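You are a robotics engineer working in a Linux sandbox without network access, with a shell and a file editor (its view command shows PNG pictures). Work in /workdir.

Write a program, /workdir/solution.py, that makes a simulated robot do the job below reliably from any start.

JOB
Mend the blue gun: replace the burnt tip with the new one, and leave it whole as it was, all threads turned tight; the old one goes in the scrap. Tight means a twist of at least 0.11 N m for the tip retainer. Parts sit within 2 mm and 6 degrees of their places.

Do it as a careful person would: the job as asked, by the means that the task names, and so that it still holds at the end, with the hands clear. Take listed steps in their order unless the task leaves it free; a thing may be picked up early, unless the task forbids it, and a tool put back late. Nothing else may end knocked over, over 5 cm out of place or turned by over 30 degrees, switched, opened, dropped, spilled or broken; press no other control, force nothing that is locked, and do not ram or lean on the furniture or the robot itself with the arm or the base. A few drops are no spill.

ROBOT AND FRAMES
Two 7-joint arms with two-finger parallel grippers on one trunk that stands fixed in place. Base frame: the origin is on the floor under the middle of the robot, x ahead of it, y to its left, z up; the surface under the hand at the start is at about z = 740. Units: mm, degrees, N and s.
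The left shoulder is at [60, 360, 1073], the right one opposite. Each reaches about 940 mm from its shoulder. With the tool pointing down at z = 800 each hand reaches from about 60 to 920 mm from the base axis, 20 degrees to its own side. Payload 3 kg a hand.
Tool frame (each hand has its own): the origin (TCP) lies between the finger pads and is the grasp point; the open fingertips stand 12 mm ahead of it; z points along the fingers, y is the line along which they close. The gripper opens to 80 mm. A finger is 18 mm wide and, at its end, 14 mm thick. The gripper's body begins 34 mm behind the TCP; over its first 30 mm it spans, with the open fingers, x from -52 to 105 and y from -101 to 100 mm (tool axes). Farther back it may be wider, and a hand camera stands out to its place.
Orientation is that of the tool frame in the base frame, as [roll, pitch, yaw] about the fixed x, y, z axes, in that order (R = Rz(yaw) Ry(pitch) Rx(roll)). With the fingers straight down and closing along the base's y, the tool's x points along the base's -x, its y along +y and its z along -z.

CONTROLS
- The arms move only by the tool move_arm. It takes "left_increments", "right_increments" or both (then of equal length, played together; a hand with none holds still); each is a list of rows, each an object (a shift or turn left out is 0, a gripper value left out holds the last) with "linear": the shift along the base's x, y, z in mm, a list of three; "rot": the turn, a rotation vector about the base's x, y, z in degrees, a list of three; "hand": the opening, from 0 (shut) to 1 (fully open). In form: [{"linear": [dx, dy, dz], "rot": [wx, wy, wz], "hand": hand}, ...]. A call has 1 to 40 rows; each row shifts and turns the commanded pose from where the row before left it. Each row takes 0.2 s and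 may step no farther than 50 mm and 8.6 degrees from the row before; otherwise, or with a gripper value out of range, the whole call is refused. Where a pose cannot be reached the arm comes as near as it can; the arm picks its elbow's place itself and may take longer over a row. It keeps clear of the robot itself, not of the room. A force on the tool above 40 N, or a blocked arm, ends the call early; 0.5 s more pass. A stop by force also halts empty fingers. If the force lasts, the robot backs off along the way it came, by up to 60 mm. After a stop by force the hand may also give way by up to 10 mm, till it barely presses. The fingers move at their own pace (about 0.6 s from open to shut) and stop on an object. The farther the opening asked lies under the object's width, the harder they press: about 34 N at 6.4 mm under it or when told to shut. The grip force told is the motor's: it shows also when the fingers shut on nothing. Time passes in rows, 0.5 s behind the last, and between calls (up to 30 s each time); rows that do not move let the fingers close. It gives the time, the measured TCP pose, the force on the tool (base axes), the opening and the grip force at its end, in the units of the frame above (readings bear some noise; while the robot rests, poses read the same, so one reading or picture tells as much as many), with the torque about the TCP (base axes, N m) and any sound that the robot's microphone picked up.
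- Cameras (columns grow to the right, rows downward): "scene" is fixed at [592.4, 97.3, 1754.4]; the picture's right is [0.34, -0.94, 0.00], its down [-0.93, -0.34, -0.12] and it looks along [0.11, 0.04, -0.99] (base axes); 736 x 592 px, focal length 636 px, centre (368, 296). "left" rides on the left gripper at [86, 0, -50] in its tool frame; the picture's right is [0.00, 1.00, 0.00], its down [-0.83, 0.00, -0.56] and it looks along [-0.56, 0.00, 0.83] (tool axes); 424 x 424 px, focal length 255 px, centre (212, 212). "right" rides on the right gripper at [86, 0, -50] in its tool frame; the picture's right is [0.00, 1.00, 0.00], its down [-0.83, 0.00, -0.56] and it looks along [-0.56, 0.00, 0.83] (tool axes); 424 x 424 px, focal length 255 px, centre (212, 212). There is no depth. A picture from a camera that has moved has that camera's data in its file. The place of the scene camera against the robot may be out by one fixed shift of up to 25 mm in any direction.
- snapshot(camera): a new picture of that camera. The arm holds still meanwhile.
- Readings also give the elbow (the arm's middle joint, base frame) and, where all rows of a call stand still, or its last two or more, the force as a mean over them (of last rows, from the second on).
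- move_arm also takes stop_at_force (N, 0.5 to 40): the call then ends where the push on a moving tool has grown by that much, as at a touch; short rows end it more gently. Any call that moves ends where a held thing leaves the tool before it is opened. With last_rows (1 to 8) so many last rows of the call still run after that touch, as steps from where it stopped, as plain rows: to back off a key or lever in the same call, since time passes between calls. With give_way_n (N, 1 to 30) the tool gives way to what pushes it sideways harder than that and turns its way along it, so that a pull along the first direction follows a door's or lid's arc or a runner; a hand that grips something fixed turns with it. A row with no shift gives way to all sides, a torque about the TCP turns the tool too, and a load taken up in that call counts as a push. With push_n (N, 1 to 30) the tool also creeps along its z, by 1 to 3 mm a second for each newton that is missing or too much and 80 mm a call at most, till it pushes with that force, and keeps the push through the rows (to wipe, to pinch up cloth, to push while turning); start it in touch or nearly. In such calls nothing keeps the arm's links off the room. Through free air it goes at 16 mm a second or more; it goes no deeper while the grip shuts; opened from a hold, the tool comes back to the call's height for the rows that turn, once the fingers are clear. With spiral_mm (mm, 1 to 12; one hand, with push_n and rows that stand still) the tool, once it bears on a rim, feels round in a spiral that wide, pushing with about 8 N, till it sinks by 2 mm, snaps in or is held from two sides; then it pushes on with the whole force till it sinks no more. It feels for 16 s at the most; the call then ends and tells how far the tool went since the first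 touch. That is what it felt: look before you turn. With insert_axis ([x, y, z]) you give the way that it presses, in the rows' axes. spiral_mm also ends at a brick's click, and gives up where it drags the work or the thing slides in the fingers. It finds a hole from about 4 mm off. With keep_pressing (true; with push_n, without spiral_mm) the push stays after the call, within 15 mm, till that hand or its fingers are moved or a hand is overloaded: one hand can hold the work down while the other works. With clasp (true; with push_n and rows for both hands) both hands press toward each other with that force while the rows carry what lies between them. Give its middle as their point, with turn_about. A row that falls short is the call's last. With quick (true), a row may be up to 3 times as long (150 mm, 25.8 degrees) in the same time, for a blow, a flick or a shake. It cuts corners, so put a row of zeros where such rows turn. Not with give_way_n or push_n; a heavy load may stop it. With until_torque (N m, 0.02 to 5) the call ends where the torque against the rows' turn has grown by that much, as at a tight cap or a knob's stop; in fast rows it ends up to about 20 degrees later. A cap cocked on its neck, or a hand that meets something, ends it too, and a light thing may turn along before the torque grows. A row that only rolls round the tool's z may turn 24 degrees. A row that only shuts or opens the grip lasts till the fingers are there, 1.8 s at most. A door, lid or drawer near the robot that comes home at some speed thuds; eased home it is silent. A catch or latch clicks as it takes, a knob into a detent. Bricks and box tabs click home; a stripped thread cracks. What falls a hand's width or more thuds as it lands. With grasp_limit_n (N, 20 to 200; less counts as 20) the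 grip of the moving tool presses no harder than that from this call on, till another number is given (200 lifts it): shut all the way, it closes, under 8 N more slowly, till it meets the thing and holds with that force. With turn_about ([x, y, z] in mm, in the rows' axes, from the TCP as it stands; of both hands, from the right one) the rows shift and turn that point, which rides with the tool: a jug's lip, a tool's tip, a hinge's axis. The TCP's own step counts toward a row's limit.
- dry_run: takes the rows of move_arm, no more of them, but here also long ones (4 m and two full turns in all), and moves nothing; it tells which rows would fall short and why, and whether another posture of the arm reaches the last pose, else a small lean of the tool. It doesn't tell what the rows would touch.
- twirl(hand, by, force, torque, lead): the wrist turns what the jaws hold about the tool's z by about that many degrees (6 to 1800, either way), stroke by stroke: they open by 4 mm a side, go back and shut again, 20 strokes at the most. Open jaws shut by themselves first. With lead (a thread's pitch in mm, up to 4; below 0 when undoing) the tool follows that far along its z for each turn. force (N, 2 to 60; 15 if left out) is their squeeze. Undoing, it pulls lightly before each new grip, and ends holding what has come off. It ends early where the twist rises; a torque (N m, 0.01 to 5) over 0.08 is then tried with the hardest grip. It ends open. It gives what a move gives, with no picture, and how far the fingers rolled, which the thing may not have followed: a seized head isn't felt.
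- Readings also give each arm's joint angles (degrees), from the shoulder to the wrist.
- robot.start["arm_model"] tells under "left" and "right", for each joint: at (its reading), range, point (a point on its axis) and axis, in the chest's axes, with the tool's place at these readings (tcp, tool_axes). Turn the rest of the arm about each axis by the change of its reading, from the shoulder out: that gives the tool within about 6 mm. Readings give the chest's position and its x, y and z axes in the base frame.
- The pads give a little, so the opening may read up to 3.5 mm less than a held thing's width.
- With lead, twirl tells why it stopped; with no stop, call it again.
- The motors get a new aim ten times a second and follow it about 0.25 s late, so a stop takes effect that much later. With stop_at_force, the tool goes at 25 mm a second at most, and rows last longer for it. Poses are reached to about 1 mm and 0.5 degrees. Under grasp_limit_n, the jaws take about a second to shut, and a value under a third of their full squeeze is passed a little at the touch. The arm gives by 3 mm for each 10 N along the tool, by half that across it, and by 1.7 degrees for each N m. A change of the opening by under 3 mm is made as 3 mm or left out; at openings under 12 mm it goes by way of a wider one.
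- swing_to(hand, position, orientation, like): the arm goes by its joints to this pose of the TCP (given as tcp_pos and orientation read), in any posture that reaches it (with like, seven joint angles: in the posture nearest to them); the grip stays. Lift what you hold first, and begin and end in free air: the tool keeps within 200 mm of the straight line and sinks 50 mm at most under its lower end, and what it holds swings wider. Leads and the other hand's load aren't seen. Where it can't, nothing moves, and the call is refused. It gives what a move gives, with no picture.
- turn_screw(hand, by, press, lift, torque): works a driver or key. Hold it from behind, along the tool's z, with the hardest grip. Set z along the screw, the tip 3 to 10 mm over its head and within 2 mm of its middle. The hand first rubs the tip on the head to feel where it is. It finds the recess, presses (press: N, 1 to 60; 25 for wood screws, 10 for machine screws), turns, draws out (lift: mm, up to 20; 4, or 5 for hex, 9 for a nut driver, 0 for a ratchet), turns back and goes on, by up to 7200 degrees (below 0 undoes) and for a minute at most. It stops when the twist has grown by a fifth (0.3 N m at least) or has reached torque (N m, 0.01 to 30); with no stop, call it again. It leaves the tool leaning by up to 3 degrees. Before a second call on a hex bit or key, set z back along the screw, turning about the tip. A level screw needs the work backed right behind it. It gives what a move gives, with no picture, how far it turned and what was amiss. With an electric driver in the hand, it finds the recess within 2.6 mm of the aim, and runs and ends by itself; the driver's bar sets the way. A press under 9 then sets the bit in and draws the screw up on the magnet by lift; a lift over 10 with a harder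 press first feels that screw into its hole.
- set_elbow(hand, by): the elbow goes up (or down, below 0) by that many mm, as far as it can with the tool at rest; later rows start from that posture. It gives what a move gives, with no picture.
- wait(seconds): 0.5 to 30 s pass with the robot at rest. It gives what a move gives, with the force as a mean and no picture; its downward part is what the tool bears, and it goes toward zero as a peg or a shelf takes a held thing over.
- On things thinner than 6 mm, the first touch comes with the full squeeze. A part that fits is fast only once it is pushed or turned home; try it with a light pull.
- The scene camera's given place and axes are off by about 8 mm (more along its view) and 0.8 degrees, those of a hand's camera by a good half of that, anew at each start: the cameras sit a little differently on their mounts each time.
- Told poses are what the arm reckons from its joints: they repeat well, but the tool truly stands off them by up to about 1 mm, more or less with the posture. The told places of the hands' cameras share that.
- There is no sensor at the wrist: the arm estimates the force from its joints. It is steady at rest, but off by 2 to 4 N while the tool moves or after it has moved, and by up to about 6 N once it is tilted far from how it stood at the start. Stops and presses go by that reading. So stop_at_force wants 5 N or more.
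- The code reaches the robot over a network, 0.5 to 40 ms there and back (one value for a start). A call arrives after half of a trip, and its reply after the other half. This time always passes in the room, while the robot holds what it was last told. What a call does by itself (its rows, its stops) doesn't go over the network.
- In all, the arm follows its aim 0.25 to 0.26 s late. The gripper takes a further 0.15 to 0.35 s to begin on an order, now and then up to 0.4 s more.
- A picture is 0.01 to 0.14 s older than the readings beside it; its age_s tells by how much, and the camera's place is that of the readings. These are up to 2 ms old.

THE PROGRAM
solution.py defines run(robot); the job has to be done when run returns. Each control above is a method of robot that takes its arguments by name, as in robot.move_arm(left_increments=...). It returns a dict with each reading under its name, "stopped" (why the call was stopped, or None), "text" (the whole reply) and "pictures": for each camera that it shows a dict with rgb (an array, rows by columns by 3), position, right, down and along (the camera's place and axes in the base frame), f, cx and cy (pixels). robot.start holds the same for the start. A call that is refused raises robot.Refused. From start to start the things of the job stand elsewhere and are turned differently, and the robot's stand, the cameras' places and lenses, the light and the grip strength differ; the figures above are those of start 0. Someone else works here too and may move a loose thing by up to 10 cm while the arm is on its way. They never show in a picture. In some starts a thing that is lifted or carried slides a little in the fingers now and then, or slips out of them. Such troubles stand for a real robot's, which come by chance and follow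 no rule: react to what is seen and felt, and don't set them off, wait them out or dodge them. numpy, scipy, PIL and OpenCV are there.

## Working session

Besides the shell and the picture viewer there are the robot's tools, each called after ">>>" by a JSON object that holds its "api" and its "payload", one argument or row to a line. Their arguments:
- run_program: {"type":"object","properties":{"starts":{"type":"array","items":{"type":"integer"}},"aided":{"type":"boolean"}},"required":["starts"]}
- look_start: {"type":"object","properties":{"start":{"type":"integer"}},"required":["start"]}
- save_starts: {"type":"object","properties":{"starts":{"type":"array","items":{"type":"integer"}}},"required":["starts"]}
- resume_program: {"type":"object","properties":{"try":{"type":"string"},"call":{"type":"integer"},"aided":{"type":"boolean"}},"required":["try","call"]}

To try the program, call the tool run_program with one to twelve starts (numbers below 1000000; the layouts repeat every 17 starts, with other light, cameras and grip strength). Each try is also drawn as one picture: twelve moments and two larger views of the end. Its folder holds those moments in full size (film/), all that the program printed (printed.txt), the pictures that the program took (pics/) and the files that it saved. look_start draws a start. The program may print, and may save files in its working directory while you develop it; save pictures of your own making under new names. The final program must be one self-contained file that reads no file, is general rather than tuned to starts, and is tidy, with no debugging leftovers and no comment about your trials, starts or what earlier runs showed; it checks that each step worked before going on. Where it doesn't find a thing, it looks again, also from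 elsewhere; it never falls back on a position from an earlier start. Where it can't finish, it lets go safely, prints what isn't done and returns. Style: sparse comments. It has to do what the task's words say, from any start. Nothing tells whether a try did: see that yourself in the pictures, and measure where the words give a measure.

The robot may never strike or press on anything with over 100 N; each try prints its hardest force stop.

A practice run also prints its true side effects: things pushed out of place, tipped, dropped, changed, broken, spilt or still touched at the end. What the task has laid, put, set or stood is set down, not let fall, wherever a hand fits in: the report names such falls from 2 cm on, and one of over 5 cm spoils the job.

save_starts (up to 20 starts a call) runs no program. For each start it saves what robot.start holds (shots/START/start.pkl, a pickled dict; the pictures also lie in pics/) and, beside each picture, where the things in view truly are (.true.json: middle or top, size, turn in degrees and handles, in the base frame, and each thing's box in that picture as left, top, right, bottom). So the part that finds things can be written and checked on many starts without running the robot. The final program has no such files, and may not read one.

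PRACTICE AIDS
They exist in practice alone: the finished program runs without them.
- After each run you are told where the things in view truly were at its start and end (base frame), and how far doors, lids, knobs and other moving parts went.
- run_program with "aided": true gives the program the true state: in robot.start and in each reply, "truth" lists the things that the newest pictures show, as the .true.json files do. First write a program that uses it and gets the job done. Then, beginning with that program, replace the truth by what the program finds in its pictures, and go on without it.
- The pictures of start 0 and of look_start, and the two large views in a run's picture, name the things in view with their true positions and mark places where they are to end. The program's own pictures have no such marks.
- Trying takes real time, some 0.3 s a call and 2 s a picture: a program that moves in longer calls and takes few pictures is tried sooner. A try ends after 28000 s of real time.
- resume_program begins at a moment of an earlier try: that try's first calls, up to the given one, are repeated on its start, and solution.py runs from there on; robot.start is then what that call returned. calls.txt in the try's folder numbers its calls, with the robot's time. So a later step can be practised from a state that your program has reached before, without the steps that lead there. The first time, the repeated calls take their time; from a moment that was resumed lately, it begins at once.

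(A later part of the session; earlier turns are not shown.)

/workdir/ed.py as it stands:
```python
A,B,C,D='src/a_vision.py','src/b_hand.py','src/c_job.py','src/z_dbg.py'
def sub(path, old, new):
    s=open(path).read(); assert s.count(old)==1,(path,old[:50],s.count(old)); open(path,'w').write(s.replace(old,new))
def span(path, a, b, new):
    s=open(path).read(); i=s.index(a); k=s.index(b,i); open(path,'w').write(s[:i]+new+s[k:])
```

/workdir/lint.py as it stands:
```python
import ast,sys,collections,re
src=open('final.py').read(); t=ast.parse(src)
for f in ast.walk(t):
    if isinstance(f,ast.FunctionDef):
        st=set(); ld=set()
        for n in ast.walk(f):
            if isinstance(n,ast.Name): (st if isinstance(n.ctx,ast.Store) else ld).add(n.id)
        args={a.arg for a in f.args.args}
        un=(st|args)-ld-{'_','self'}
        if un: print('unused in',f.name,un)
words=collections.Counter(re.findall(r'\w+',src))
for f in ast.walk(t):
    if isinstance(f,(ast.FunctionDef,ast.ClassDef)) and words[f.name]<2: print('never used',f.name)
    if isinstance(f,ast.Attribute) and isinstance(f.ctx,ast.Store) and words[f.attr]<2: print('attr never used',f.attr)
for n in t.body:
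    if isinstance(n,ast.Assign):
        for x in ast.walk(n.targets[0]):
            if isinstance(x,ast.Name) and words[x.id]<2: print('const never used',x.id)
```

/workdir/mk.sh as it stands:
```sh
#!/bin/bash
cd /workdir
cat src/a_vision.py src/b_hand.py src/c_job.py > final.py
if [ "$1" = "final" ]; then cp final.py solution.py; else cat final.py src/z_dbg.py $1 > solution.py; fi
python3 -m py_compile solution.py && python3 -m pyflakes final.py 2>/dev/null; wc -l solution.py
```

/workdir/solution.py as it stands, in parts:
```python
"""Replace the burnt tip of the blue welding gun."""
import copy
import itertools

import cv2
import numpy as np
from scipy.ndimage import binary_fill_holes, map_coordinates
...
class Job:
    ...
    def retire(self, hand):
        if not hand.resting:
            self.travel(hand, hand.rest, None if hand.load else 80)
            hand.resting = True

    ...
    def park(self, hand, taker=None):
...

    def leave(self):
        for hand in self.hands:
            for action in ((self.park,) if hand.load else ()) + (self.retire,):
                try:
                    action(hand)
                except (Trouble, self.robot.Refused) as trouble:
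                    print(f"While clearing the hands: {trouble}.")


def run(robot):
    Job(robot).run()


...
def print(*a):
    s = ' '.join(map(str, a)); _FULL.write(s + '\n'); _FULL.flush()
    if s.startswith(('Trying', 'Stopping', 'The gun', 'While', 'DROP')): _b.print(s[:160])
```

>>> {"api": "run_program", "payload": {
  "starts": [217,214,221,222,228,212,213,215,216,218,219,220],
  "aided": true
}}

```text
start 217: the program ran to its end; ended at 508 s after 203 calls; force stops 1, the hardest at 40 N; side effects: none; picture: runs/021_start217/film.png
truly, at the start (base frame, mm): new tip middle [796.0, -157.0, 761.0], turned -123.0 degrees; gas nozzle middle [730.0, 90.0, 856.0], turned -90.0 degrees; scrap top [837.0, -8.0, 744.0], turned -56.0 degrees; turned boss middle [680.0, -200.0, 751.0], turned -90.0 degrees; copper clamp pad middle [680.0, -280.0, 745.0], turned -90.0 degrees; red star knob middle [670.0, -370.0, 753.0], turned -90.0 degrees; foot plate middle [777.0, -255.0, 763.0], turned -90.0 degrees
truly, at the end (base frame, mm): new tip middle [730.0, 90.0, 869.0], turned 109.0 degrees; gas nozzle middle [730.0, 90.0, 856.0], turned -90.0 degrees; burnt tip middle [812.0, 3.0, 750.0], turned 65.0 degrees; scrap top [837.0, -8.0, 744.0], turned -56.0 degrees; red star knob middle [670.0, -370.0, 753.0], turned -90.0 degrees
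Trying again: the new tip slipped out of the fingers.
The gun is mended.

start 214: the program ran to its end; ended at 502 s after 199 calls; force stops 0; side effects: none; picture: runs/021_start214/film.png
truly, at the start (base frame, mm): new tip middle [807.0, -149.0, 761.0], turned -44.0 degrees; gas nozzle middle [730.0, 90.0, 856.0], turned -90.0 degrees; scrap top [849.0, 25.0, 744.0], turned -83.0 degrees; turned boss middle [680.0, -200.0, 751.0], turned -90.0 degrees; copper clamp pad middle [680.0, -280.0, 745.0], turned -90.0 degrees; foot plate middle [777.0, -255.0, 763.0], turned -90.0 degrees; red star knob middle [670.0, -370.0, 753.0], turned -90.0 degrees; tip holder middle [661.0, -1.0, 747.0], turned -67.0 degrees; plate rest middle [825.0, -255.0, 750.0], turned -90.0 degrees; top plate middle [873.0, -255.0, 763.0], turned -90.0 degrees
truly, at the end (base frame, mm): new tip middle [730.0, 90.0, 869.0], turned 30.0 degrees; gas nozzle middle [730.0, 90.0, 856.0], turned -90.0 degrees; burnt tip middle [847.0, 62.0, 750.0], turned -101.0 degrees; scrap top [848.0, 25.0, 744.0], turned -82.0 degrees; red star knob middle [670.0, -370.0, 753.0], turned -90.0 degrees
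The gun is mended.

start 221: the program ran to its end; ended at 501 s after 199 calls; force stops 0; side effects: none; picture: runs/021_start221/film.png
truly, at the start (base frame, mm): new tip middle [644.0, 131.0, 761.0], turned -109.0 degrees; tip retainer middle [730.0, 90.0, 856.0], turned -90.0 degrees; gas nozzle middle [730.0, 90.0, 856.0], turned -90.0 degrees; burnt tip middle [730.0, 90.0, 869.0], turned -90.0 degrees; scrap top [871.0, -23.0, 744.0], turned -80.0 degrees; turned boss middle [680.0, -200.0, 751.0], turned -90.0 degrees; foot plate middle [777.0, -255.0, 763.0], turned -90.0 degrees; tip holder middle [710.0, -26.0, 747.0], turned -79.0 degrees; copper clamp pad middle [680.0, -280.0, 745.0], turned -90.0 degrees
truly, at the end (base frame, mm): new tip middle [730.0, 90.0, 869.0], turned -109.0 degrees; tip retainer middle [730.0, 90.0, 856.0], turned -62.0 degrees; gas nozzle middle [730.0, 90.0, 856.0], turned -90.0 degrees; burnt tip middle [864.0, -41.0, 750.0], turned 109.0 degrees; scrap top [870.0, -23.0, 744.0], turned -80.0 degrees; red star knob middle [670.0, -370.0, 753.0], turned -90.0 degrees; bronze impeller middle [700.0, 570.0, 749.0], turned -90.0 degrees
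The gun is mended.

start 222: the program ran to its end; ended at 506 s after 200 calls; force stops 0; side effects: none; picture: runs/021_start222/film.png
truly, at the start (base frame, mm): new tip middle [652.0, -103.0, 761.0], turned 128.0 degrees; gas nozzle middle [730.0, 90.0, 856.0], turned -90.0 degrees; burnt tip middle [730.0, 90.0, 869.0], turned -90.0 degrees; scrap top [875.0, -53.0, 744.0], turned -110.0 degrees; turned boss middle [680.0, -200.0, 751.0], turned -90.0 degrees; copper clamp pad middle [680.0, -280.0, 745.0], turned -90.0 degrees
truly, at the end (base frame, mm): new tip middle [730.0, 90.0, 869.0], turned -142.0 degrees; gas nozzle middle [730.0, 90.0, 856.0], turned -90.0 degrees; burnt tip middle [862.0, -58.0, 750.0], turned -71.0 degrees; scrap top [875.0, -53.0, 744.0], turned -110.0 degrees; red star knob middle [670.0, -370.0, 753.0], turned -90.0 degrees; bronze impeller middle [700.0, 570.0, 749.0], turned -90.0 degrees
The gun is mended.

start 228: the program ran to its end; ended at 503 s after 199 calls; force stops 0; side effects: none; picture: runs/021_start228/film.png
truly, at the start (base frame, mm): new tip middle [664.0, -6.0, 761.0], turned -158.0 degrees; gas nozzle middle [730.0, 90.0, 856.0], turned -90.0 degrees; burnt tip middle [730.0, 90.0, 869.0], turned -90.0 degrees; scrap top [861.0, -109.0, 744.0], turned -104.0 degrees; turned boss middle [680.0, -200.0, 751.0], turned -90.0 degrees; copper clamp pad middle [680.0, -280.0, 745.0], turned -90.0 degrees
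truly, at the end (base frame, mm): new tip middle [730.0, 90.0, 869.0], turned -159.0 degrees; gas nozzle middle [730.0, 90.0, 856.0], turned -90.0 degrees; burnt tip middle [842.0, -120.0, 750.0], turned -77.0 degrees; scrap top [861.0, -109.0, 744.0], turned -104.0 degrees; red star knob middle [670.0, -370.0, 753.0], turned -90.0 degrees
The gun is mended.

start 212: the program ran to its end; ended at 454 s after 177 calls; force stops 0; side effects: none; picture: runs/021_start212/film.png
truly, at the start (base frame, mm): new tip middle [788.0, -58.0, 761.0], turned -114.0 degrees; tip retainer middle [730.0, 90.0, 856.0], turned -90.0 degrees; gas nozzle middle [730.0, 90.0, 856.0], turned -90.0 degrees; burnt tip middle [730.0, 90.0, 869.0], turned -90.0 degrees; scrap top [885.0, 124.0, 744.0], turned -108.0 degrees; turned boss middle [680.0, -200.0, 751.0], turned -90.0 degrees; copper clamp pad middle [680.0, -280.0, 745.0], turned -90.0 degrees; foot plate middle [777.0, -255.0, 763.0], turned -90.0 degrees; red star knob middle [670.0, -370.0, 753.0], turned -90.0 degrees
truly, at the end (base frame, mm): new tip middle [730.0, 90.0, 869.0], turned -169.0 degrees; tip retainer middle [730.0, 90.0, 856.0], turned -91.0 degrees; gas nozzle middle [730.0, 90.0, 856.0], turned -90.0 degrees; burnt tip middle [883.0, 128.0, 750.0], turned -85.0 degrees; scrap top [883.0, 124.0, 744.0], turned -107.0 degrees; red star knob middle [670.0, -370.0, 753.0], turned -90.0 degrees; bronze impeller middle [700.0, 570.0, 749.0], turned -90.0 degrees
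The gun is mended.

start 213: the program ran to its end; ended at 464 s after 178 calls; force stops 0; side effects: none; picture: runs/021_start213/film.png
truly, at the start (base frame, mm): new tip middle [652.0, -39.0, 761.0], turned -21.0 degrees; gas nozzle middle [730.0, -10.0, 856.0], turned -90.0 degrees; scrap top [886.0, -143.0, 744.0], turned -105.0 degrees; turned boss middle [680.0, -300.0, 751.0], turned -90.0 degrees; tip holder middle [685.0, -191.0, 747.0], turned -121.0 degrees; copper clamp pad middle [680.0, -380.0, 745.0], turned -90.0 degrees; red star knob middle [670.0, -470.0, 753.0], turned -90.0 degrees; foot plate middle [777.0, -355.0, 763.0], turned -90.0 degrees
truly, at the end (base frame, mm): new tip middle [730.0, -10.0, 869.0], turned -6.0 degrees; gas nozzle middle [730.0, -10.0, 856.0], turned -90.0 degrees; burnt tip middle [866.0, -159.0, 750.0], turned -54.0 degrees; scrap top [886.0, -143.0, 744.0], turned -105.0 degrees; red star knob middle [670.0, -470.0, 753.0], turned -90.0 degrees; copper clamp pad middle [680.0, -380.0, 745.0], turned -90.0 degrees; turned boss middle [680.0, -300.0, 751.0], turned -90.0 degrees
The gun is mended.

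start 215: the program ran to its end; ended at 461 s after 176 calls; force stops 0; side effects: none; picture: runs/021_start215/film.png
truly, at the start (base frame, mm): new tip middle [659.0, -90.0, 761.0], turned -149.0 degrees; gas nozzle middle [730.0, -10.0, 856.0], turned -90.0 degrees; burnt tip middle [730.0, -10.0, 869.0], turned -90.0 degrees; scrap top [858.0, 17.0, 744.0], turned 96.0 degrees; turned boss middle [680.0, -300.0, 751.0], turned -90.0 degrees; foot plate middle [777.0, -355.0, 763.0], turned -90.0 degrees; tip holder middle [831.0, -179.0, 747.0], turned -66.0 degrees; copper clamp pad middle [680.0, -380.0, 745.0], turned -90.0 degrees
truly, at the end (base frame, mm): new tip middle [730.0, -11.0, 869.0], turned -150.0 degrees; gas nozzle middle [730.0, -10.0, 856.0], turned -91.0 degrees; burnt tip middle [868.0, 52.0, 750.0], turned 69.0 degrees; scrap top [856.0, 17.0, 744.0], turned 96.0 degrees; red star knob middle [670.0, -470.0, 753.0], turned -90.0 degrees; copper clamp pad middle [680.0, -380.0, 745.0], turned -90.0 degrees
The gun is mended.

start 216: the program ran to its end; ended at 458 s after 174 calls; force stops 0; side effects: none; picture: runs/021_start216/film.png
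truly, at the start (base frame, mm): new tip middle [579.0, -163.0, 761.0], turned 41.0 degrees; gas nozzle middle [730.0, -110.0, 856.0], turned -90.0 degrees; burnt tip middle [730.0, -110.0, 869.0], turned -90.0 degrees; scrap top [908.0, -210.0, 744.0], turned -83.0 degrees; turned boss middle [680.0, -400.0, 751.0], turned -90.0 degrees; copper clamp pad middle [680.0, -480.0, 745.0], turned -90.0 degrees; red star knob middle [670.0, -570.0, 753.0], turned -90.0 degrees; foot plate middle [777.0, -455.0, 763.0], turned -90.0 degrees; tip holder middle [763.0, -285.0, 747.0], turned -121.0 degrees; plate rest middle [825.0, -455.0, 750.0], turned -90.0 degrees
truly, at the end (base frame, mm): new tip middle [730.0, -110.0, 869.0], turned 42.0 degrees; gas nozzle middle [730.0, -110.0, 856.0], turned -90.0 degrees; burnt tip middle [897.0, -227.0, 750.0], turned 89.0 degrees; scrap top [906.0, -210.0, 744.0], turned -83.0 degrees; red star knob middle [670.0, -570.0, 753.0], turned -90.0 degrees; copper clamp pad middle [680.0, -480.0, 745.0], turned -90.0 degrees; turned boss middle [680.0, -400.0, 751.0], turned -90.0 degrees; bronze impeller middle [700.0, 370.0, 749.0], turned -90.0 degrees
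The gun is mended.

start 218: the program ran to its end; ended at 697 s after 313 calls; force stops 0; side effects: none; picture: runs/021_start218/film.png
truly, at the start (base frame, mm): new tip middle [596.0, -179.0, 761.0], turned 55.0 degrees; gas nozzle middle [730.0, -60.0, 856.0], turned -90.0 degrees; burnt tip middle [730.0, -60.0, 869.0], turned -90.0 degrees; scrap top [836.0, -188.0, 744.0], turned -63.0 degrees; turned boss middle [680.0, -350.0, 751.0], turned -90.0 degrees; copper clamp pad middle [680.0, -430.0, 745.0], turned -90.0 degrees; tip holder middle [630.0, -84.0, 747.0], turned -81.0 degrees; foot plate middle [777.0, -405.0, 763.0], turned -90.0 degrees; red star knob middle [670.0, -520.0, 753.0], turned -90.0 degrees; bronze impeller middle [700.0, 420.0, 749.0], turned -90.0 degrees
truly, at the end (base frame, mm): new tip middle [730.0, -60.0, 869.0], turned -177.0 degrees; gas nozzle middle [730.0, -60.0, 856.0], turned -49.0 degrees; burnt tip middle [862.0, -223.0, 750.0], turned -115.0 degrees; scrap top [874.0, -190.0, 744.0], turned -85.0 degrees; red star knob middle [670.0, -520.0, 753.0], turned -90.0 degrees; copper clamp pad middle [680.0, -430.0, 745.0], turned -90.0 degrees; turned boss middle [680.0, -350.0, 751.0], turned -90.0 degrees; bronze impeller middle [700.0, 420.0, 749.0], turned -90.0 degrees
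Trying again: the new tip slipped out of the fingers.
Trying again: the nozzle slipped out of the fingers.
Trying again: the nozzle slipped out of the fingers.
The gun is mended.

start 219: the program ran to its end; ended at 474 s after 178 calls; force stops 0; side effects: none; picture: runs/021_start219/film.png
truly, at the start (base frame, mm): new tip middle [810.0, -205.0, 761.0], turned 141.0 degrees; tip retainer middle [730.0, 40.0, 856.0], turned -90.0 degrees; gas nozzle middle [730.0, 40.0, 856.0], turned -90.0 degrees; burnt tip middle [730.0, 40.0, 869.0], turned -90.0 degrees; scrap top [879.0, -24.0, 744.0], turned -85.0 degrees; turned boss middle [680.0, -250.0, 751.0], turned -90.0 degrees; copper clamp pad middle [680.0, -330.0, 745.0], turned -90.0 degrees; tip holder middle [625.0, -107.0, 747.0], turned -62.0 degrees; red star knob middle [670.0, -420.0, 753.0], turned -90.0 degrees; foot plate middle [777.0, -305.0, 763.0], turned -90.0 degrees
truly, at the end (base frame, mm): new tip middle [730.0, 40.0, 869.0], turned 96.0 degrees; tip retainer middle [730.0, 40.0, 856.0], turned 74.0 degrees; gas nozzle middle [730.0, 40.0, 856.0], turned -90.0 degrees; burnt tip middle [872.0, -37.0, 750.0], turned 150.0 degrees; scrap top [878.0, -24.0, 744.0], turned -86.0 degrees; red star knob middle [670.0, -420.0, 753.0], turned -90.0 degrees; bronze impeller middle [700.0, 520.0, 749.0], turned -90.0 degrees; copper clamp pad middle [680.0, -330.0, 745.0], turned -90.0 degrees
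The gun is mended.

start 220: the program ran to its end; ended at 446 s after 176 calls; force stops 0; side effects: none; picture: runs/021_start220/film.png
truly, at the start (base frame, mm): new tip middle [759.0, -66.0, 761.0], turned 67.0 degrees; tip retainer middle [730.0, 90.0, 856.0], turned -90.0 degrees; gas nozzle middle [730.0, 90.0, 856.0], turned -90.0 degrees; burnt tip middle [730.0, 90.0, 869.0], turned -90.0 degrees; scrap top [830.0, -14.0, 744.0], turned 80.0 degrees; turned boss middle [680.0, -200.0, 751.0], turned -90.0 degrees; copper clamp pad middle [680.0, -280.0, 745.0], turned -90.0 degrees; tip holder middle [663.0, 15.0, 747.0], turned -109.0 degrees; red star knob middle [670.0, -370.0, 753.0], turned -90.0 degrees; foot plate middle [777.0, -255.0, 763.0], turned -90.0 degrees; bronze impeller middle [700.0, 570.0, 749.0], turned -90.0 degrees
truly, at the end (base frame, mm): new tip middle [730.0, 90.0, 869.0], turned 112.0 degrees; tip retainer middle [730.0, 90.0, 856.0], turned -91.0 degrees; gas nozzle middle [730.0, 90.0, 856.0], turned -90.0 degrees; burnt tip middle [846.0, 19.0, 750.0], turned -126.0 degrees; scrap top [830.0, -14.0, 744.0], turned 80.0 degrees; red star knob middle [670.0, -370.0, 753.0], turned -90.0 degrees; bronze impeller middle [700.0, 570.0, 749.0], turned -90.0 degrees
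The gun is mended.
```

```bash
cd /workdir && grep -n -B8 -A12 -E "slipped|40 N|limit|force" runs/021_start217/full.txt | cut -c1-230 | head -90; tail -5 runs/021_start217/printed.txt
```

```text
35-#28 46s L set_aside/park n20 stop_a=6 p[682.3  16.5 785.4] y30 l[-0.1 -0.1] f[-1. -1.  1.] w31.9 J[-2 44 60] STOP
36-#29 47s L set_aside/park n2  p[682.3  16.5 785.4] y30 l[-0.1 -0.1] f[-1. -1.  1.] w52.1 J[-2 44 60]
37-#30 48s L set_aside/park n4  p[682.1  16.9 835.3] y30 l[-0.1 -0.1] f[-1. -0. -2.] w52.1 J[-2 48 60]
38-#31 50s L take_off/grip_on_gun n4  p[682.1  16.9 920.4] y30 l[-0.1 -0.1] f[-1.  0. -2.] w52.1 J[-2 56 60]
39-#32 51s L take_off/grip_on_gun n4  p[729.5  88.1 920.1] y-0 l[-0.1  0.1] f[-1.  0. -1.] w40.9 J[-4 58 24]
40-#33 52s L take_off/grip_on_gun n2 stop_a=12 p[729.8  88.8 912.6] y0 l[0. 0.] f[-1.  0.  1.] w40.9 J[-5 57 25]
41-#34 55s L grip_on_gun/lower_round n11 stop_a=9 p[730.4  88.5 861.3] y0 l[0. 0.] f[-1.  0.  1.] w40.9 J[-5 52 25]
42-#35 56s L take_off/grip_on_gun n4  p[730.2  89.3 861.5] y0 l[0. 0.] f[-1.  2.  0.] w21.0 J[-5 52 25]
43:#36 118s L take_off/unscrew n0 by=-1400 force=34 lead=-1.0 torque=0.8 p[729.7  89.3 863.5] y90 l[-0.5  0.2] f[-1.  0. -0.] w33.0 J[ 12  53 106] fingers rolled: -810.0 strokes: 6
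44:#37 149s L take_off/unscrew n0 by=-1400 force=34 lead=-1.0 torque=0.8 p[729.4  89.6 869. ] y90 l[-0.7  0.1] f[-1. -0. -2.] w21.0 J[ 12  53 106] fingers rolled: -360.0 strokes: 3 stopped: it has come off its thread and is still 
45-#38 152s L set_aside/take_off n11  p[729.7  89.6 896.1] y90 l[-0.7 -0. ] f[-1. -0. -2.] w21.0 J[ 12  56 106]
46-#39 153s L set_aside/take_off n5 stop_a=15 p[729.5  89.6 911.3] y90 l[-0.7 -0. ] f[-2. -1. -2.] w21.0 J[ 12  57 106]
47-   >> plan_park p[638.  164.9 754.4] yaw 0 lean 0 axis [0. 0. 1.]
48-#40 154s L set_aside/park n1  p[729.3  89.9 923.6] y90 l[-0.6  0.1] f[-0. -0. -2.] w21.0 J[ 11  58 106]
49-#41 157s L set_aside/park n13  p[639.  165.2 924.1] y0 l[ 0.2 -0.1] f[-1. -1. -1.] w20.6 J[ 0 46 19]
50-   PIC 8 park/check_hold | tip retainer (639, 166, 919) tilt 1 yaw -101 | gas nozzle (683, 17, 778) tilt 0 yaw -60
51-   >> check_hold base [ 0.2  0.  14.4] pitch 0 sure True retainer at [638.8 165.2 918.9] err [-0.2 -0.8 -0.1] true tilt 1
52-#43 164s L set_aside/park n31 stop_a=12 p[638.8 165.4 771.8] y1 l[ 0.2 -0.1] f[-0. -1.  1.] w20.6 J[ 0 30 19]
53-#44 165s L set_aside/park n1 stop_a=12 p[638.8 165.5 772. ] y1 l[ 0.2 -0.1] f[-0. -2.  1.] w20.6 J[ 0 30 19]
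54-#45 165s L set_aside/park n1 stop_a=12 p[637.9 165.3 771.9] y1 l[ 0.2 -0.1] f[-0. -1.  0.] w20.6 J[ 0 30 19]
55-#46 169s L set_aside/park n20 stop_a=6 p[638.  165.1 754.9] y1 l[ 0.2 -0.1] f[-1. -1.  1.] w20.6 J[ 0 28 19] STOP
56-#47 170s L set_aside/park n2  p[638.  165.1 754.9] y0 l[ 0.2 -0.1] f[-1. -1.  2.] w40.5 J[ 0 28 19]
--
93-   >> grasp right new tip p[ 797.  -156.5  768. ] yaw -60 pitch 0 open 25 square True
94-#80 237s R close_on/lower_round n9 stop_a=9 p[ 797.  -156.8  768. ] y-60 l[-0.2 -0.1] f[-0.  1.  0.] w25.0 J[18 54 68]
95-#81 238s R pick_up/close_on n4  p[ 797.  -156.8  768. ] y-60 l[-0.2 -0.1] f[-0.  1.  0.] w9.9 J[18 54 68]
96-#82 240s R pick_up/close_on n4 stop_a=14 p[ 797.7 -156.7  779.7] y-60 l[-0.2 -0.1] f[ 1.  1. -0.] w9.9 J[18 55 68]
97-   >> plan_park p[ 597.9 -103.1  768. ] yaw 0 lean 0 axis [0. 0. 1.]
98-#83 242s R seat_tip/park n7  p[ 796.8 -157.7  936.1] y-60 l[-0.1  0. ] f[ 1.  0. -1.] w9.9 J[15 68 69]
99-#84 244s R seat_tip/park n8  p[ 597.7 -103.5  936.6] y-0 l[-0.  -0.2] f[-0. -0.  0.] w0.0 J[ 3 46 23] heard: thud stopped in row 8 (right hand): the held thing left the tool; the commanded pose is now the measured one
100-   PIC 14 seat_tip/park | new tip (576, -97, 746) tilt 94 yaw -116
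101:Trying again: the new tip slipped out of the fingers.
102-#86 245s R find/lookouts n3  p[ 527.3 -103.6 1019.2] y-0 l[-0.  -0.3] f[ 0.  1. -0.] w79.8 J[ 0 53 29]
103-#87 246s R find/lookouts n1  p[ 527.6 -103.9 1019.3] y-0 l[ 0.1 -0.1] f[0. 1. 0.] w79.8 J[ 0 53 29]
104-   PIC 15 find/lookouts | new tip (576, -94, 746) tilt 94 yaw 98
105-   >> find new tip at [577.8 -93.3 745.1] err [ 1.8  0.7 -0.9] true tilt 94
106-#89 249s R seat_tip/retire n10  p[ 438.6 -490.6 1083.1] y0 l[ 0.2 -0.2] f[1. 2. 1.] w79.8 J[-16  65  -5]
107-#90 253s L pick_up/locate n15  p[578.2 -92.9 931.2] y-80 l[-0.4  0. ] f[ 0. -0.  0.] w79.8 J[ -8  54 -34]
108-#91 255s L pick_up/locate n1  p[577.7 -94.2 931.5] y-79 l[-0.4 -0.1] f[-0.  0. -0.] w79.8 J[ -8  54 -34]
109-   PIC 16 pick_up/locate
110-#93 258s L pick_up/locate n11  p[577.8 -94.2 930.2] y1 l[-0.2 -0. ] f[-0.  0. -1.] w79.8 J[ 1 54 41]
111-#94 258s L pick_up/locate n1  p[577.8 -94.3 930.4] y1 l[-0.2 -0. ] f[-0.  0. -1.] w79.8 J[ 1 54 41]
112-   PIC 17 pick_up/locate
113-   >> locate axis [-1.0, 0.06, -0.06] new tip at [576.2 -94.  745.7] err [ 0.2  0.  -0.3] true tilt 94
--
174-#146 347s L seen_on_gun/gun_views n11  p[729.7  88.5 935.9] y1 l[-0.2  0.1] f[-1. -0. -0.] w80.0 J[11 60 17]
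175-#147 348s L seen_on_gun/gun_views n1  p[729.7  88.6 935.7] y0 l[-0.2  0.1] f[-1. -0. -0.] w80.0 J[11 60 17]
176-   PIC 27 seen_on_gun/gun_views
177-   >> seen_on_gun retainer True 3.0
178-#149 349s L screw_on/grip_on_gun n1  p[730.   88.5 919.7] y0 l[-0.2  0.1] f[-1. -0.  0.] w40.9 J[11 58 16]
179-#150 350s L screw_on/grip_on_gun n2 stop_a=12 p[729.8  89.5 911.8] y0 l[-0.2  0.1] f[-1. -1.  2.] w40.9 J[11 58 16]
180-#151 353s L grip_on_gun/lower_round n10 stop_a=9 p[730.  89. 865.] y0 l[-0.2  0.1] f[-1.  0.  1.] w40.9 J[12 53 16]
181-#152 354s L screw_on/grip_on_gun n4  p[730.1  89.4 865.1] y0 l[-0.2  0.2] f[-1.  2.  1.] w20.6 J[12 53 16]
182:#153 425s L screw_on n0 by=1400 force=25 lead=1.0 torque=0.2 p[729.6  89.2 863.2] y-119 l[-1.1  0.6] f[-0. -1. -0.] w32.5 J[-16  54 -89] fingers rolled: 1056.0 strokes: 8 stopped: the twist at the wrist rose to the torque aske
183:#154 437s L screw_on n0 by=90 force=25 lead=1.0 torque=0.2 p[729.7  89.4 863.2] y-119 l[-1.   0.5] f[-1. -0.  0.] w32.5 J[-16  54 -89] fingers rolled: 0.0 strokes: 2 stopped: the twist at the wrist rose to the torque asked for
184-#155 438s L screw_on n2  p[729.7  89.4 863.2] y-119 l[-1.   0.5] f[-1. -0. -0.] w40.5 J[-16  54 -89]
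185-#156 439s L seen_on_gun/gun_views n3  p[729.7  89.4 920.2] y-119 l[-1.   0.5] f[-1.  0. -2.] w40.5 J[-14  59 -89]
186-#157 441s L seen_on_gun/gun_views n6  p[730.   89.  935.5] y-80 l[-0.3  0.1] f[-1. -0. -2.] w79.6 J[-10  60 -53]
187-#158 442s L seen_on_gun/gun_views n1  p[729.9  88.9 935.3] y-81 l[-0.3  0.1] f[-1. -0. -2.] w79.6 J[-10  60 -53]
188-   PIC 28 seen_on_gun/gun_views | tip retainer (730, 90, 856) tilt 0 yaw -103
189-#160 445s L seen_on_gun/gun_views n11  p[729.8  89.  935.3] y-0 l[-0.2 -0.1] f[-0. -0. -1.] w79.6 J[ 0 59 22]
190-#161 445s L seen_on_gun/gun_views n1  p[729.9  89.3 935.2] y-1 l[-0.2 -0.1] f[-1. -0. -1.] w79.6 J[ 0 59 22]
191-   PIC 29 seen_on_gun/gun_views
192-   >> seen_on_gun retainer True 0.0
193-#163 448s L pick_up/locate n11  p[685.7  17.4 930. ] y-80 l[ 0.1 -0.2] f[-1.  1. -0.] w79.6 J[-11  58 -45]
194-#164 449s L pick_up/locate n1  p[685.6  17.3 930. ] y-80 l[ 0.1 -0.2] f[-1.  1. -0.] w79.6 J[-11  58 -45]
195-   PIC 30 pick_up/locate
--
222-   PIC 34 seen_on_gun/gun_views | gas nozzle (730, 90, 866) tilt 0 yaw -90
223-#188 487s L seen_on_gun/gun_views n11  p[730.2  89.2 936.3] y-0 l[-0.1  0.1] f[-1. -0. -0.] w79.8 J[ 0 60 22]
224-#189 487s L seen_on_gun/gun_views n1  p[729.9  89.  935.9] y-0 l[-0.1  0.2] f[-1. -0. -0.] w79.8 J[-1 60 22]
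225-   PIC 35 seen_on_gun/gun_views
226-   >> seen_on_gun nozzle True 10.0
227-#191 489s L click_on/grip_on_gun n1  p[729.8  89.3 922.1] y-0 l[-0.1  0.2] f[-0.  0. -0.] w51.9 J[-1 58 22]
228-#192 491s L grip_on_gun/lower_round n10 stop_a=9 p[730.3  89.3 873.9] y-0 l[-0.1  0.2] f[-0. -1.  1.] w51.9 J[-1 54 22]
229-#193 493s L click_on/grip_on_gun n4  p[730.3  89.3 874. ] y-0 l[-0.1  0.2] f[-0. -1.  2.] w31.9 J[-1 54 22]
230:#194 495s L click_on n12 push_n=30 p[730.7  89.2 863.9] y-0 l[0.  0.2] f[ 0. -1.  1.] w31.9 J[-1 53 22] heard: snap stopped in row 6 (left hand): the force on the tool passed its limit at 40 N (the readings are from after the 
231-#195 496s L click_on n2  p[730.7  89.2 863.8] y-0 l[0.  0.2] f[ 0. -0.  1.] w52.1 J[-1 53 22]
232-#196 497s L seen_on_gun/gun_views n3  p[730.5  89.5 919.4] y-0 l[0.  0.2] f[-0. -0. -1.] w52.1 J[-1 58 22]
233-#197 500s L seen_on_gun/gun_views n11  p[730.2  89.4 934.5] y-80 l[0.3 0.1] f[-1.  0. -2.] w80.0 J[-11  60 -52]
234-#198 501s L seen_on_gun/gun_views n1  p[730.2  89.4 935. ] y-80 l[0.3 0.1] f[-1.  0. -2.] w80.0 J[-11  60 -52]
235-   PIC 36 seen_on_gun/gun_views | gas nozzle (730, 90, 856) tilt 0 yaw -90
236-#200 504s L seen_on_gun/gun_views n11  p[729.9  89.4 934.9] y-0 l[0.  0.4] f[-1. -1. -0.] w80.0 J[-1 60 22]
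237-#201 504s L seen_on_gun/gun_views n1  p[730.   89.5 934.9] y-0 l[0.  0.3] f[-1. -1. -0.] w80.0 J[-1 60 22]
238-   PIC 37 seen_on_gun/gun_views
239-   >> seen_on_gun nozzle True -1.0
240-The gun is mended.
241-#203 508s L leave/retire n13  p[ 439.7  489.9 1082.9] y-0 l[-0.2  0.1] f[ 0. -1. -1.] w80.0 J[ -8  63 -13]
Trying again: the new tip slipped out of the fingers.
The gun is mended.
```

```bash
cd /workdir && grep -n -E ">>|Trying|PIC.*\|" runs/021_start218/full.txt | cut -c1-210
```

```text
5:   PIC 2 survey | new tip (596, -179, 761) tilt 0 yaw 55 | gas nozzle (730, -60, 856) tilt 0 yaw -90 | burnt tip (730, -60, 869) tilt 0 yaw -90 | scrap (836, -188, 744) tilt None yaw -63 | tip holder (630, -8
9:   >> find new tip at [ 596.6 -179.5  761.5] err [ 0.6 -0.5  0.5] true tilt 0
10:   >> survey [731.2 -57.4 818. ] 91 tray [ 838.3 -186.6  118.8] tip [ 596.6 -179.5  740. ] right
18:   >> measure_gun [730.15, -59.71, 818.0] -0.36
26:   >> plan_park p[ 734.1 -239.7  786. ] yaw 0 lean 0 axis [0. 0. 1.]
29:   PIC 6 park/check_hold | gas nozzle (734, -240, 947) tilt 0 yaw -90
30:   >> check_hold base [-0.  0. 46.] pitch 0 sure True nozzle at [ 734.  -239.7  947.2] err [0.  0.3 0.2] true tilt 0
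45:   >> plan_park p[646.1   4.3 754.6] yaw 0 lean 0 axis [0. 0. 1.]
48:   PIC 7 park/check_hold | tip retainer (646, 6, 918) tilt 1 yaw 89 | gas nozzle (734, -240, 778) tilt 0 yaw -90
49:   >> check_hold base [-0.  -0.  14.6] pitch 0 sure True retainer at [645.8   5.5 918.2] err [-0.2 -0.5  0.2] true tilt 1
64:   PIC 8 scrap/check_hold | burnt tip (842, -186, 931) tilt 5 yaw -92
65:   >> check_hold base [ 0.1  0.  33.1] pitch 0 sure True burnt tip at [ 842.4 -185.3  931. ] err [ 0.4  0.7 -0. ] true tilt 5
73:   PIC 9 scrap/seen_in_tray | burnt tip (841, -187, 765) tilt 0 yaw -92
74:   >> seen_in_tray True
77:   PIC 10 pick_up/locate | tip retainer (647, 5, 749) tilt 0 yaw 89
81:   >> locate axis [0.0, 0.0, 1.0] new tip at [ 595.6 -178.4  761.5] err [-0.4  0.6  0.5] true tilt 0
88:   >> approach True
89:   >> grasp right new tip p[ 595.6 -178.4  768. ] yaw 90 pitch 0 open 25 square True
93:   >> gun_pose yaw 0 lean 0 J[ 0. 50. 24.]
96:   PIC 13 seat_tip/set_on | new tip (714, -106, 747) tilt 89 yaw -40
97:Trying again: the new tip slipped out of the fingers.
100:   PIC 14 find/lookouts | new tip (715, -105, 746) tilt 94 yaw -107
101:   >> find new tip at [ 717.7 -104.   745.1] err [ 2.7  1.  -0.9] true tilt 94
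108:   >> locate axis [0.86, 0.51, -0.06] new tip at [ 715.7 -104.7  745.7] err [ 0.7  0.3 -0.3] true tilt 94
113:   >> approach True
114:   >> grasp right new tip p[ 722.6 -135.1  752.3] yaw 45 pitch 0 open 80 square False
118:   >> plan_park p[599.5  88.7 752.1] yaw -30 lean 4 axis [ 0.7 -0.7 -0.1]
121:   PIC 18 park/check_hold | new tip (617, 80, 915) tilt 93 yaw -115
122:   >> check_hold base [4.3 5.2 5.3] pitch -94 sure False new tip at [614.6  81.3 915.2] err [-2.4  1.3  0.2] true tilt 93
131:   PIC 19 pick_up/locate | new tip (617, 79, 746) tilt 94 yaw -114
135:   >> locate axis [0.89, -0.46, -0.06] new tip at [618.1  79.4 745.7] err [ 1.1  0.4 -0.3] true tilt 94
141:   >> approach True
142:   >> grasp right new tip p[612.7  82.2 753.1] yaw 153 pitch 0 open 25 square True
146:   >> plan_park p[640.8  84.3 753.6] yaw 0 lean 3 axis [-1.   0.  -0.1]
149:   PIC 22 park/check_hold | new tip (633, 85, 916) tilt 90 yaw 88
150:   >> check_hold base [-15.2   0.    6.2] pitch 93 sure False new tip at [633.   84.5 915.7] err [ 0.  -0.5 -0.3] true tilt 90
160:   PIC 23 pick_up/locate | new tip (634, 85, 746) tilt 94 yaw 91
164:   >> locate axis [-1.0, 0.02, -0.06] new tip at [633.4  85.5 745.7] err [-0.6  0.5 -0.3] true tilt 94
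170:   >> approach True
171:   >> grasp right new tip p[631.   85.5 752.4] yaw -1 pitch 0 open 18 square True
177:   >> gun_pose yaw 135 lean 93 J[-95.  90. -41.]
180:   PIC 26 set_on/check_hold | new tip (753, -39, 904) tilt 1 yaw -177
181:   >> check_hold base [-24.1  -0.    5.7] pitch 93 sure True new tip at [752.8 -38.9 903.7] err [-0.2  0.1 -0.3] true tilt 1
192:   PIC 27 seen_on_gun/gun_views | new tip (730, -60, 869) tilt 0 yaw -177
196:   >> seen_on_gun new tip True -1.0
203:   >> locate axis [0.0, 0.0, 1.0] retainer at [646.7   5.5 749.2] err [-0.3  0.5  0.2] true tilt 0
208:   >> approach True
209:   >> grasp right retainer p[646.7   5.5 754.5] yaw -15 pitch 0 open 37 square True
213:   >> gun_pose yaw 0 lean 0 J[ 0. 50. 24.]
216:   PIC 32 set_on/check_hold | tip retainer (729, -90, 925) tilt 0 yaw 104
217:   >> check_hold base [ 0.3  0.  14.3] pitch 0 sure True retainer at [729.7 -89.6 925. ] err [ 0.7  0.4 -0. ] true tilt 0
226:   PIC 33 seen_on_gun/gun_views | tip retainer (730, -60, 859) tilt 0 yaw 104
230:   >> seen_on_gun retainer True 2.5
243:   PIC 35 seen_on_gun/gun_views | tip retainer (730, -60, 856) tilt 0 yaw 103
247:   >> seen_on_gun retainer True 0.0
254:   >> locate axis [0.0, 0.0, 1.0] nozzle at [ 734.5 -239.5  778. ] err [0.5 0.5 0. ] true tilt 0
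260:   >> approach True
261:   >> grasp right nozzle p[ 734.5 -239.5  786. ] yaw 0 pitch 0 open 41 square True
265:   >> gun_pose yaw 0 lean 0 J[ 0. 56. 24.]
267:   PIC 40 click_on/set_on | gas nozzle (722, -277, 760) tilt 83 yaw -38
268:Trying again: the nozzle slipped out of the fingers.
272:   PIC 41 find/lookouts | gas nozzle (725, -268, 756) tilt 90 yaw -15
273:   >> find nozzle at [ 725.6 -267.7  756.4] err [0.6 0.3 0.4] true tilt 90
280:   >> locate axis [-0.26, -0.96, 0.0] nozzle at [ 724.5 -267.7  756. ] err [-0.5  0.3  0. ] true tilt 90
285:   >> approach True
286:   >> grasp right nozzle p[ 723.4 -271.5  760. ] yaw 75 pitch 0 open 48 square True
291:   PIC 45 set_on/gun_pose | gas nozzle (761, -153, 779) tilt 124 yaw 55
292:Trying again: the nozzle slipped out of the fingers.
295:   PIC 46 find/lookouts | gas nozzle (768, -131, 756) tilt 90 yaw -17
296:   >> find nozzle at [ 769.1 -130.5  756.4] err [1.1 0.5 0.4] true tilt 90
303:   >> locate axis [-0.29, -0.96, 0.0] nozzle at [ 767.9 -130.3  756. ] err [-0.1  0.7  0. ] true tilt 90
310:   >> approach True
311:   >> grasp right nozzle p[ 766.8 -134.1  760. ] yaw 123 pitch 0 open 80 square False
315:   >> plan_park p[ 715.4 -169.8  759.8] yaw 120 lean 0 axis [-0.3 -0.9  0. ]
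318:   PIC 50 park/check_hold | gas nozzle (713, -164, 924) tilt 90 yaw 30 | burnt tip (862, -223, 750) tilt 94 yaw -115 | scrap (874, -190, 744) tilt None yaw -85
319:   >> check_hold base [-26.8 -29.1   3.8] pitch 90 sure False nozzle at [ 714.5 -166.9  924.6] err [ 1.5 -2.9  0.6] true tilt 90
328:   PIC 51 pick_up/locate | gas nozzle (718, -163, 756) tilt 90 yaw -149
332:   >> locate axis [0.52, -0.85, 0.0] nozzle at [ 718.1 -161.3  756. ] err [0.1 1.7 0. ] true tilt 90
338:   >> approach True
339:   >> grasp right nozzle p[ 726.1 -174.4  760. ] yaw 121 pitch 0 open 48 square True
345:   >> gun_pose yaw 135 lean 90 J[-93.  87. -41.]
347:   PIC 54 set_on/check_hold | gas nozzle (752, -39, 955) tilt 2 yaw -50
348:   >> check_hold base [-53.5   0.    4.1] pitch 90 sure True nozzle at [751.8 -38.  954.2] err [-0.2  1.  -0.8] true tilt 2
358:   PIC 55 seen_on_gun/gun_views | gas nozzle (730, -60, 865) tilt 1 yaw -50
362:   >> seen_on_gun nozzle True 9.0
371:   PIC 57 seen_on_gun/gun_views | gas nozzle (730, -60, 856) tilt 0 yaw -49
375:   >> seen_on_gun nozzle True -0.5
```

```bash
cd /workdir && cat > e9.py <<'EOF'
from ed import *
sub(A,'''"""Replace the burnt tip of the blue welding gun."""
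''','''"""Replace the burnt tip of the blue welding gun.

The nozzle is pulled off and the retainer unscrewed, the burnt tip goes into the scrap tray, and the new tip, retainer
and nozzle go back on. All places come from the hand cameras; lengths are in mm and angles in degrees.
"""
''')
span(C,'''    def leave(self):''','''

def run(robot):''','''    def leave(self):
        """Sets down what is still held and takes both hands clear."""
        for hand in self.hands:
            for _ in range(3):
                try:
                    if hand.load:
                        self.park(hand)
                    self.retire(hand)
                    break
                except (Trouble, self.robot.Refused) as trouble:
                    print(f"While clearing the hands: {trouble}.")
''')
EOF
python3 e9.py && ./mk.sh final && python3 lint.py && awk 'length > 120' solution.py && tail -32 solution.py && grep -n -E "open\(|truth|pickle|import" solution.py
```

```text
1495 solution.py
            try:
                step(part)
            except Lost:
                raise
            except Trouble as trouble:
                print(f"Trying again: {trouble}.")

    def run(self):
        try:
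            self.survey()
            self.measure_gun()
            self.work()
            print("The gun is mended.")
        except (Trouble, self.robot.Refused) as trouble:
            print(f"Stopping: {trouble}. Not done: " + ", ".join(step[0] for step in self.to_do()) + ".")
        self.leave()

    def leave(self):
        """Sets down what is still held and takes both hands clear."""
        for hand in self.hands:
            for _ in range(3):
                try:
                    if hand.load:
                        self.park(hand)
                    self.retire(hand)
                    break
                except (Trouble, self.robot.Refused) as trouble:
                    print(f"While clearing the hands: {trouble}.")


def run(robot):
    Job(robot).run()
6:import copy
7:import itertools
9:import cv2
10:import numpy as np
11:from scipy.ndimage import binary_fill_holes, map_coordinates
12:from scipy.optimize import least_squares
13:from scipy.spatial.transform import Rotation
708:    def open(self, opening):
717:            self.open(wide)
1080:            hand.open(part.width + 20)
1198:            hand.open(opening)
1264:        hand.open(hand.opening + 20)
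1313:        hand.open(hand.opening + 12)
1369:                    hand.open(part.width + 20)
1409:                hand.open(part.width + 20)
1425:        hand.open(part.width + 20)
```

```bash
cd /workdir && python3 - <<'EOF'
from ed import *
sub(C,'''            except Trouble as trouble:
                print(f"Trying again''','''            except (Trouble, self.robot.Refused) as trouble:
                print(f"Trying again''')
EOF
./mk.sh final && cp -r src src_v7 && cp solution.py solution_v7.py && md5sum solution.py
```

```text
1495 solution.py
114c865b3e3c4d536cf79980f4d13e9c  solution.py
```

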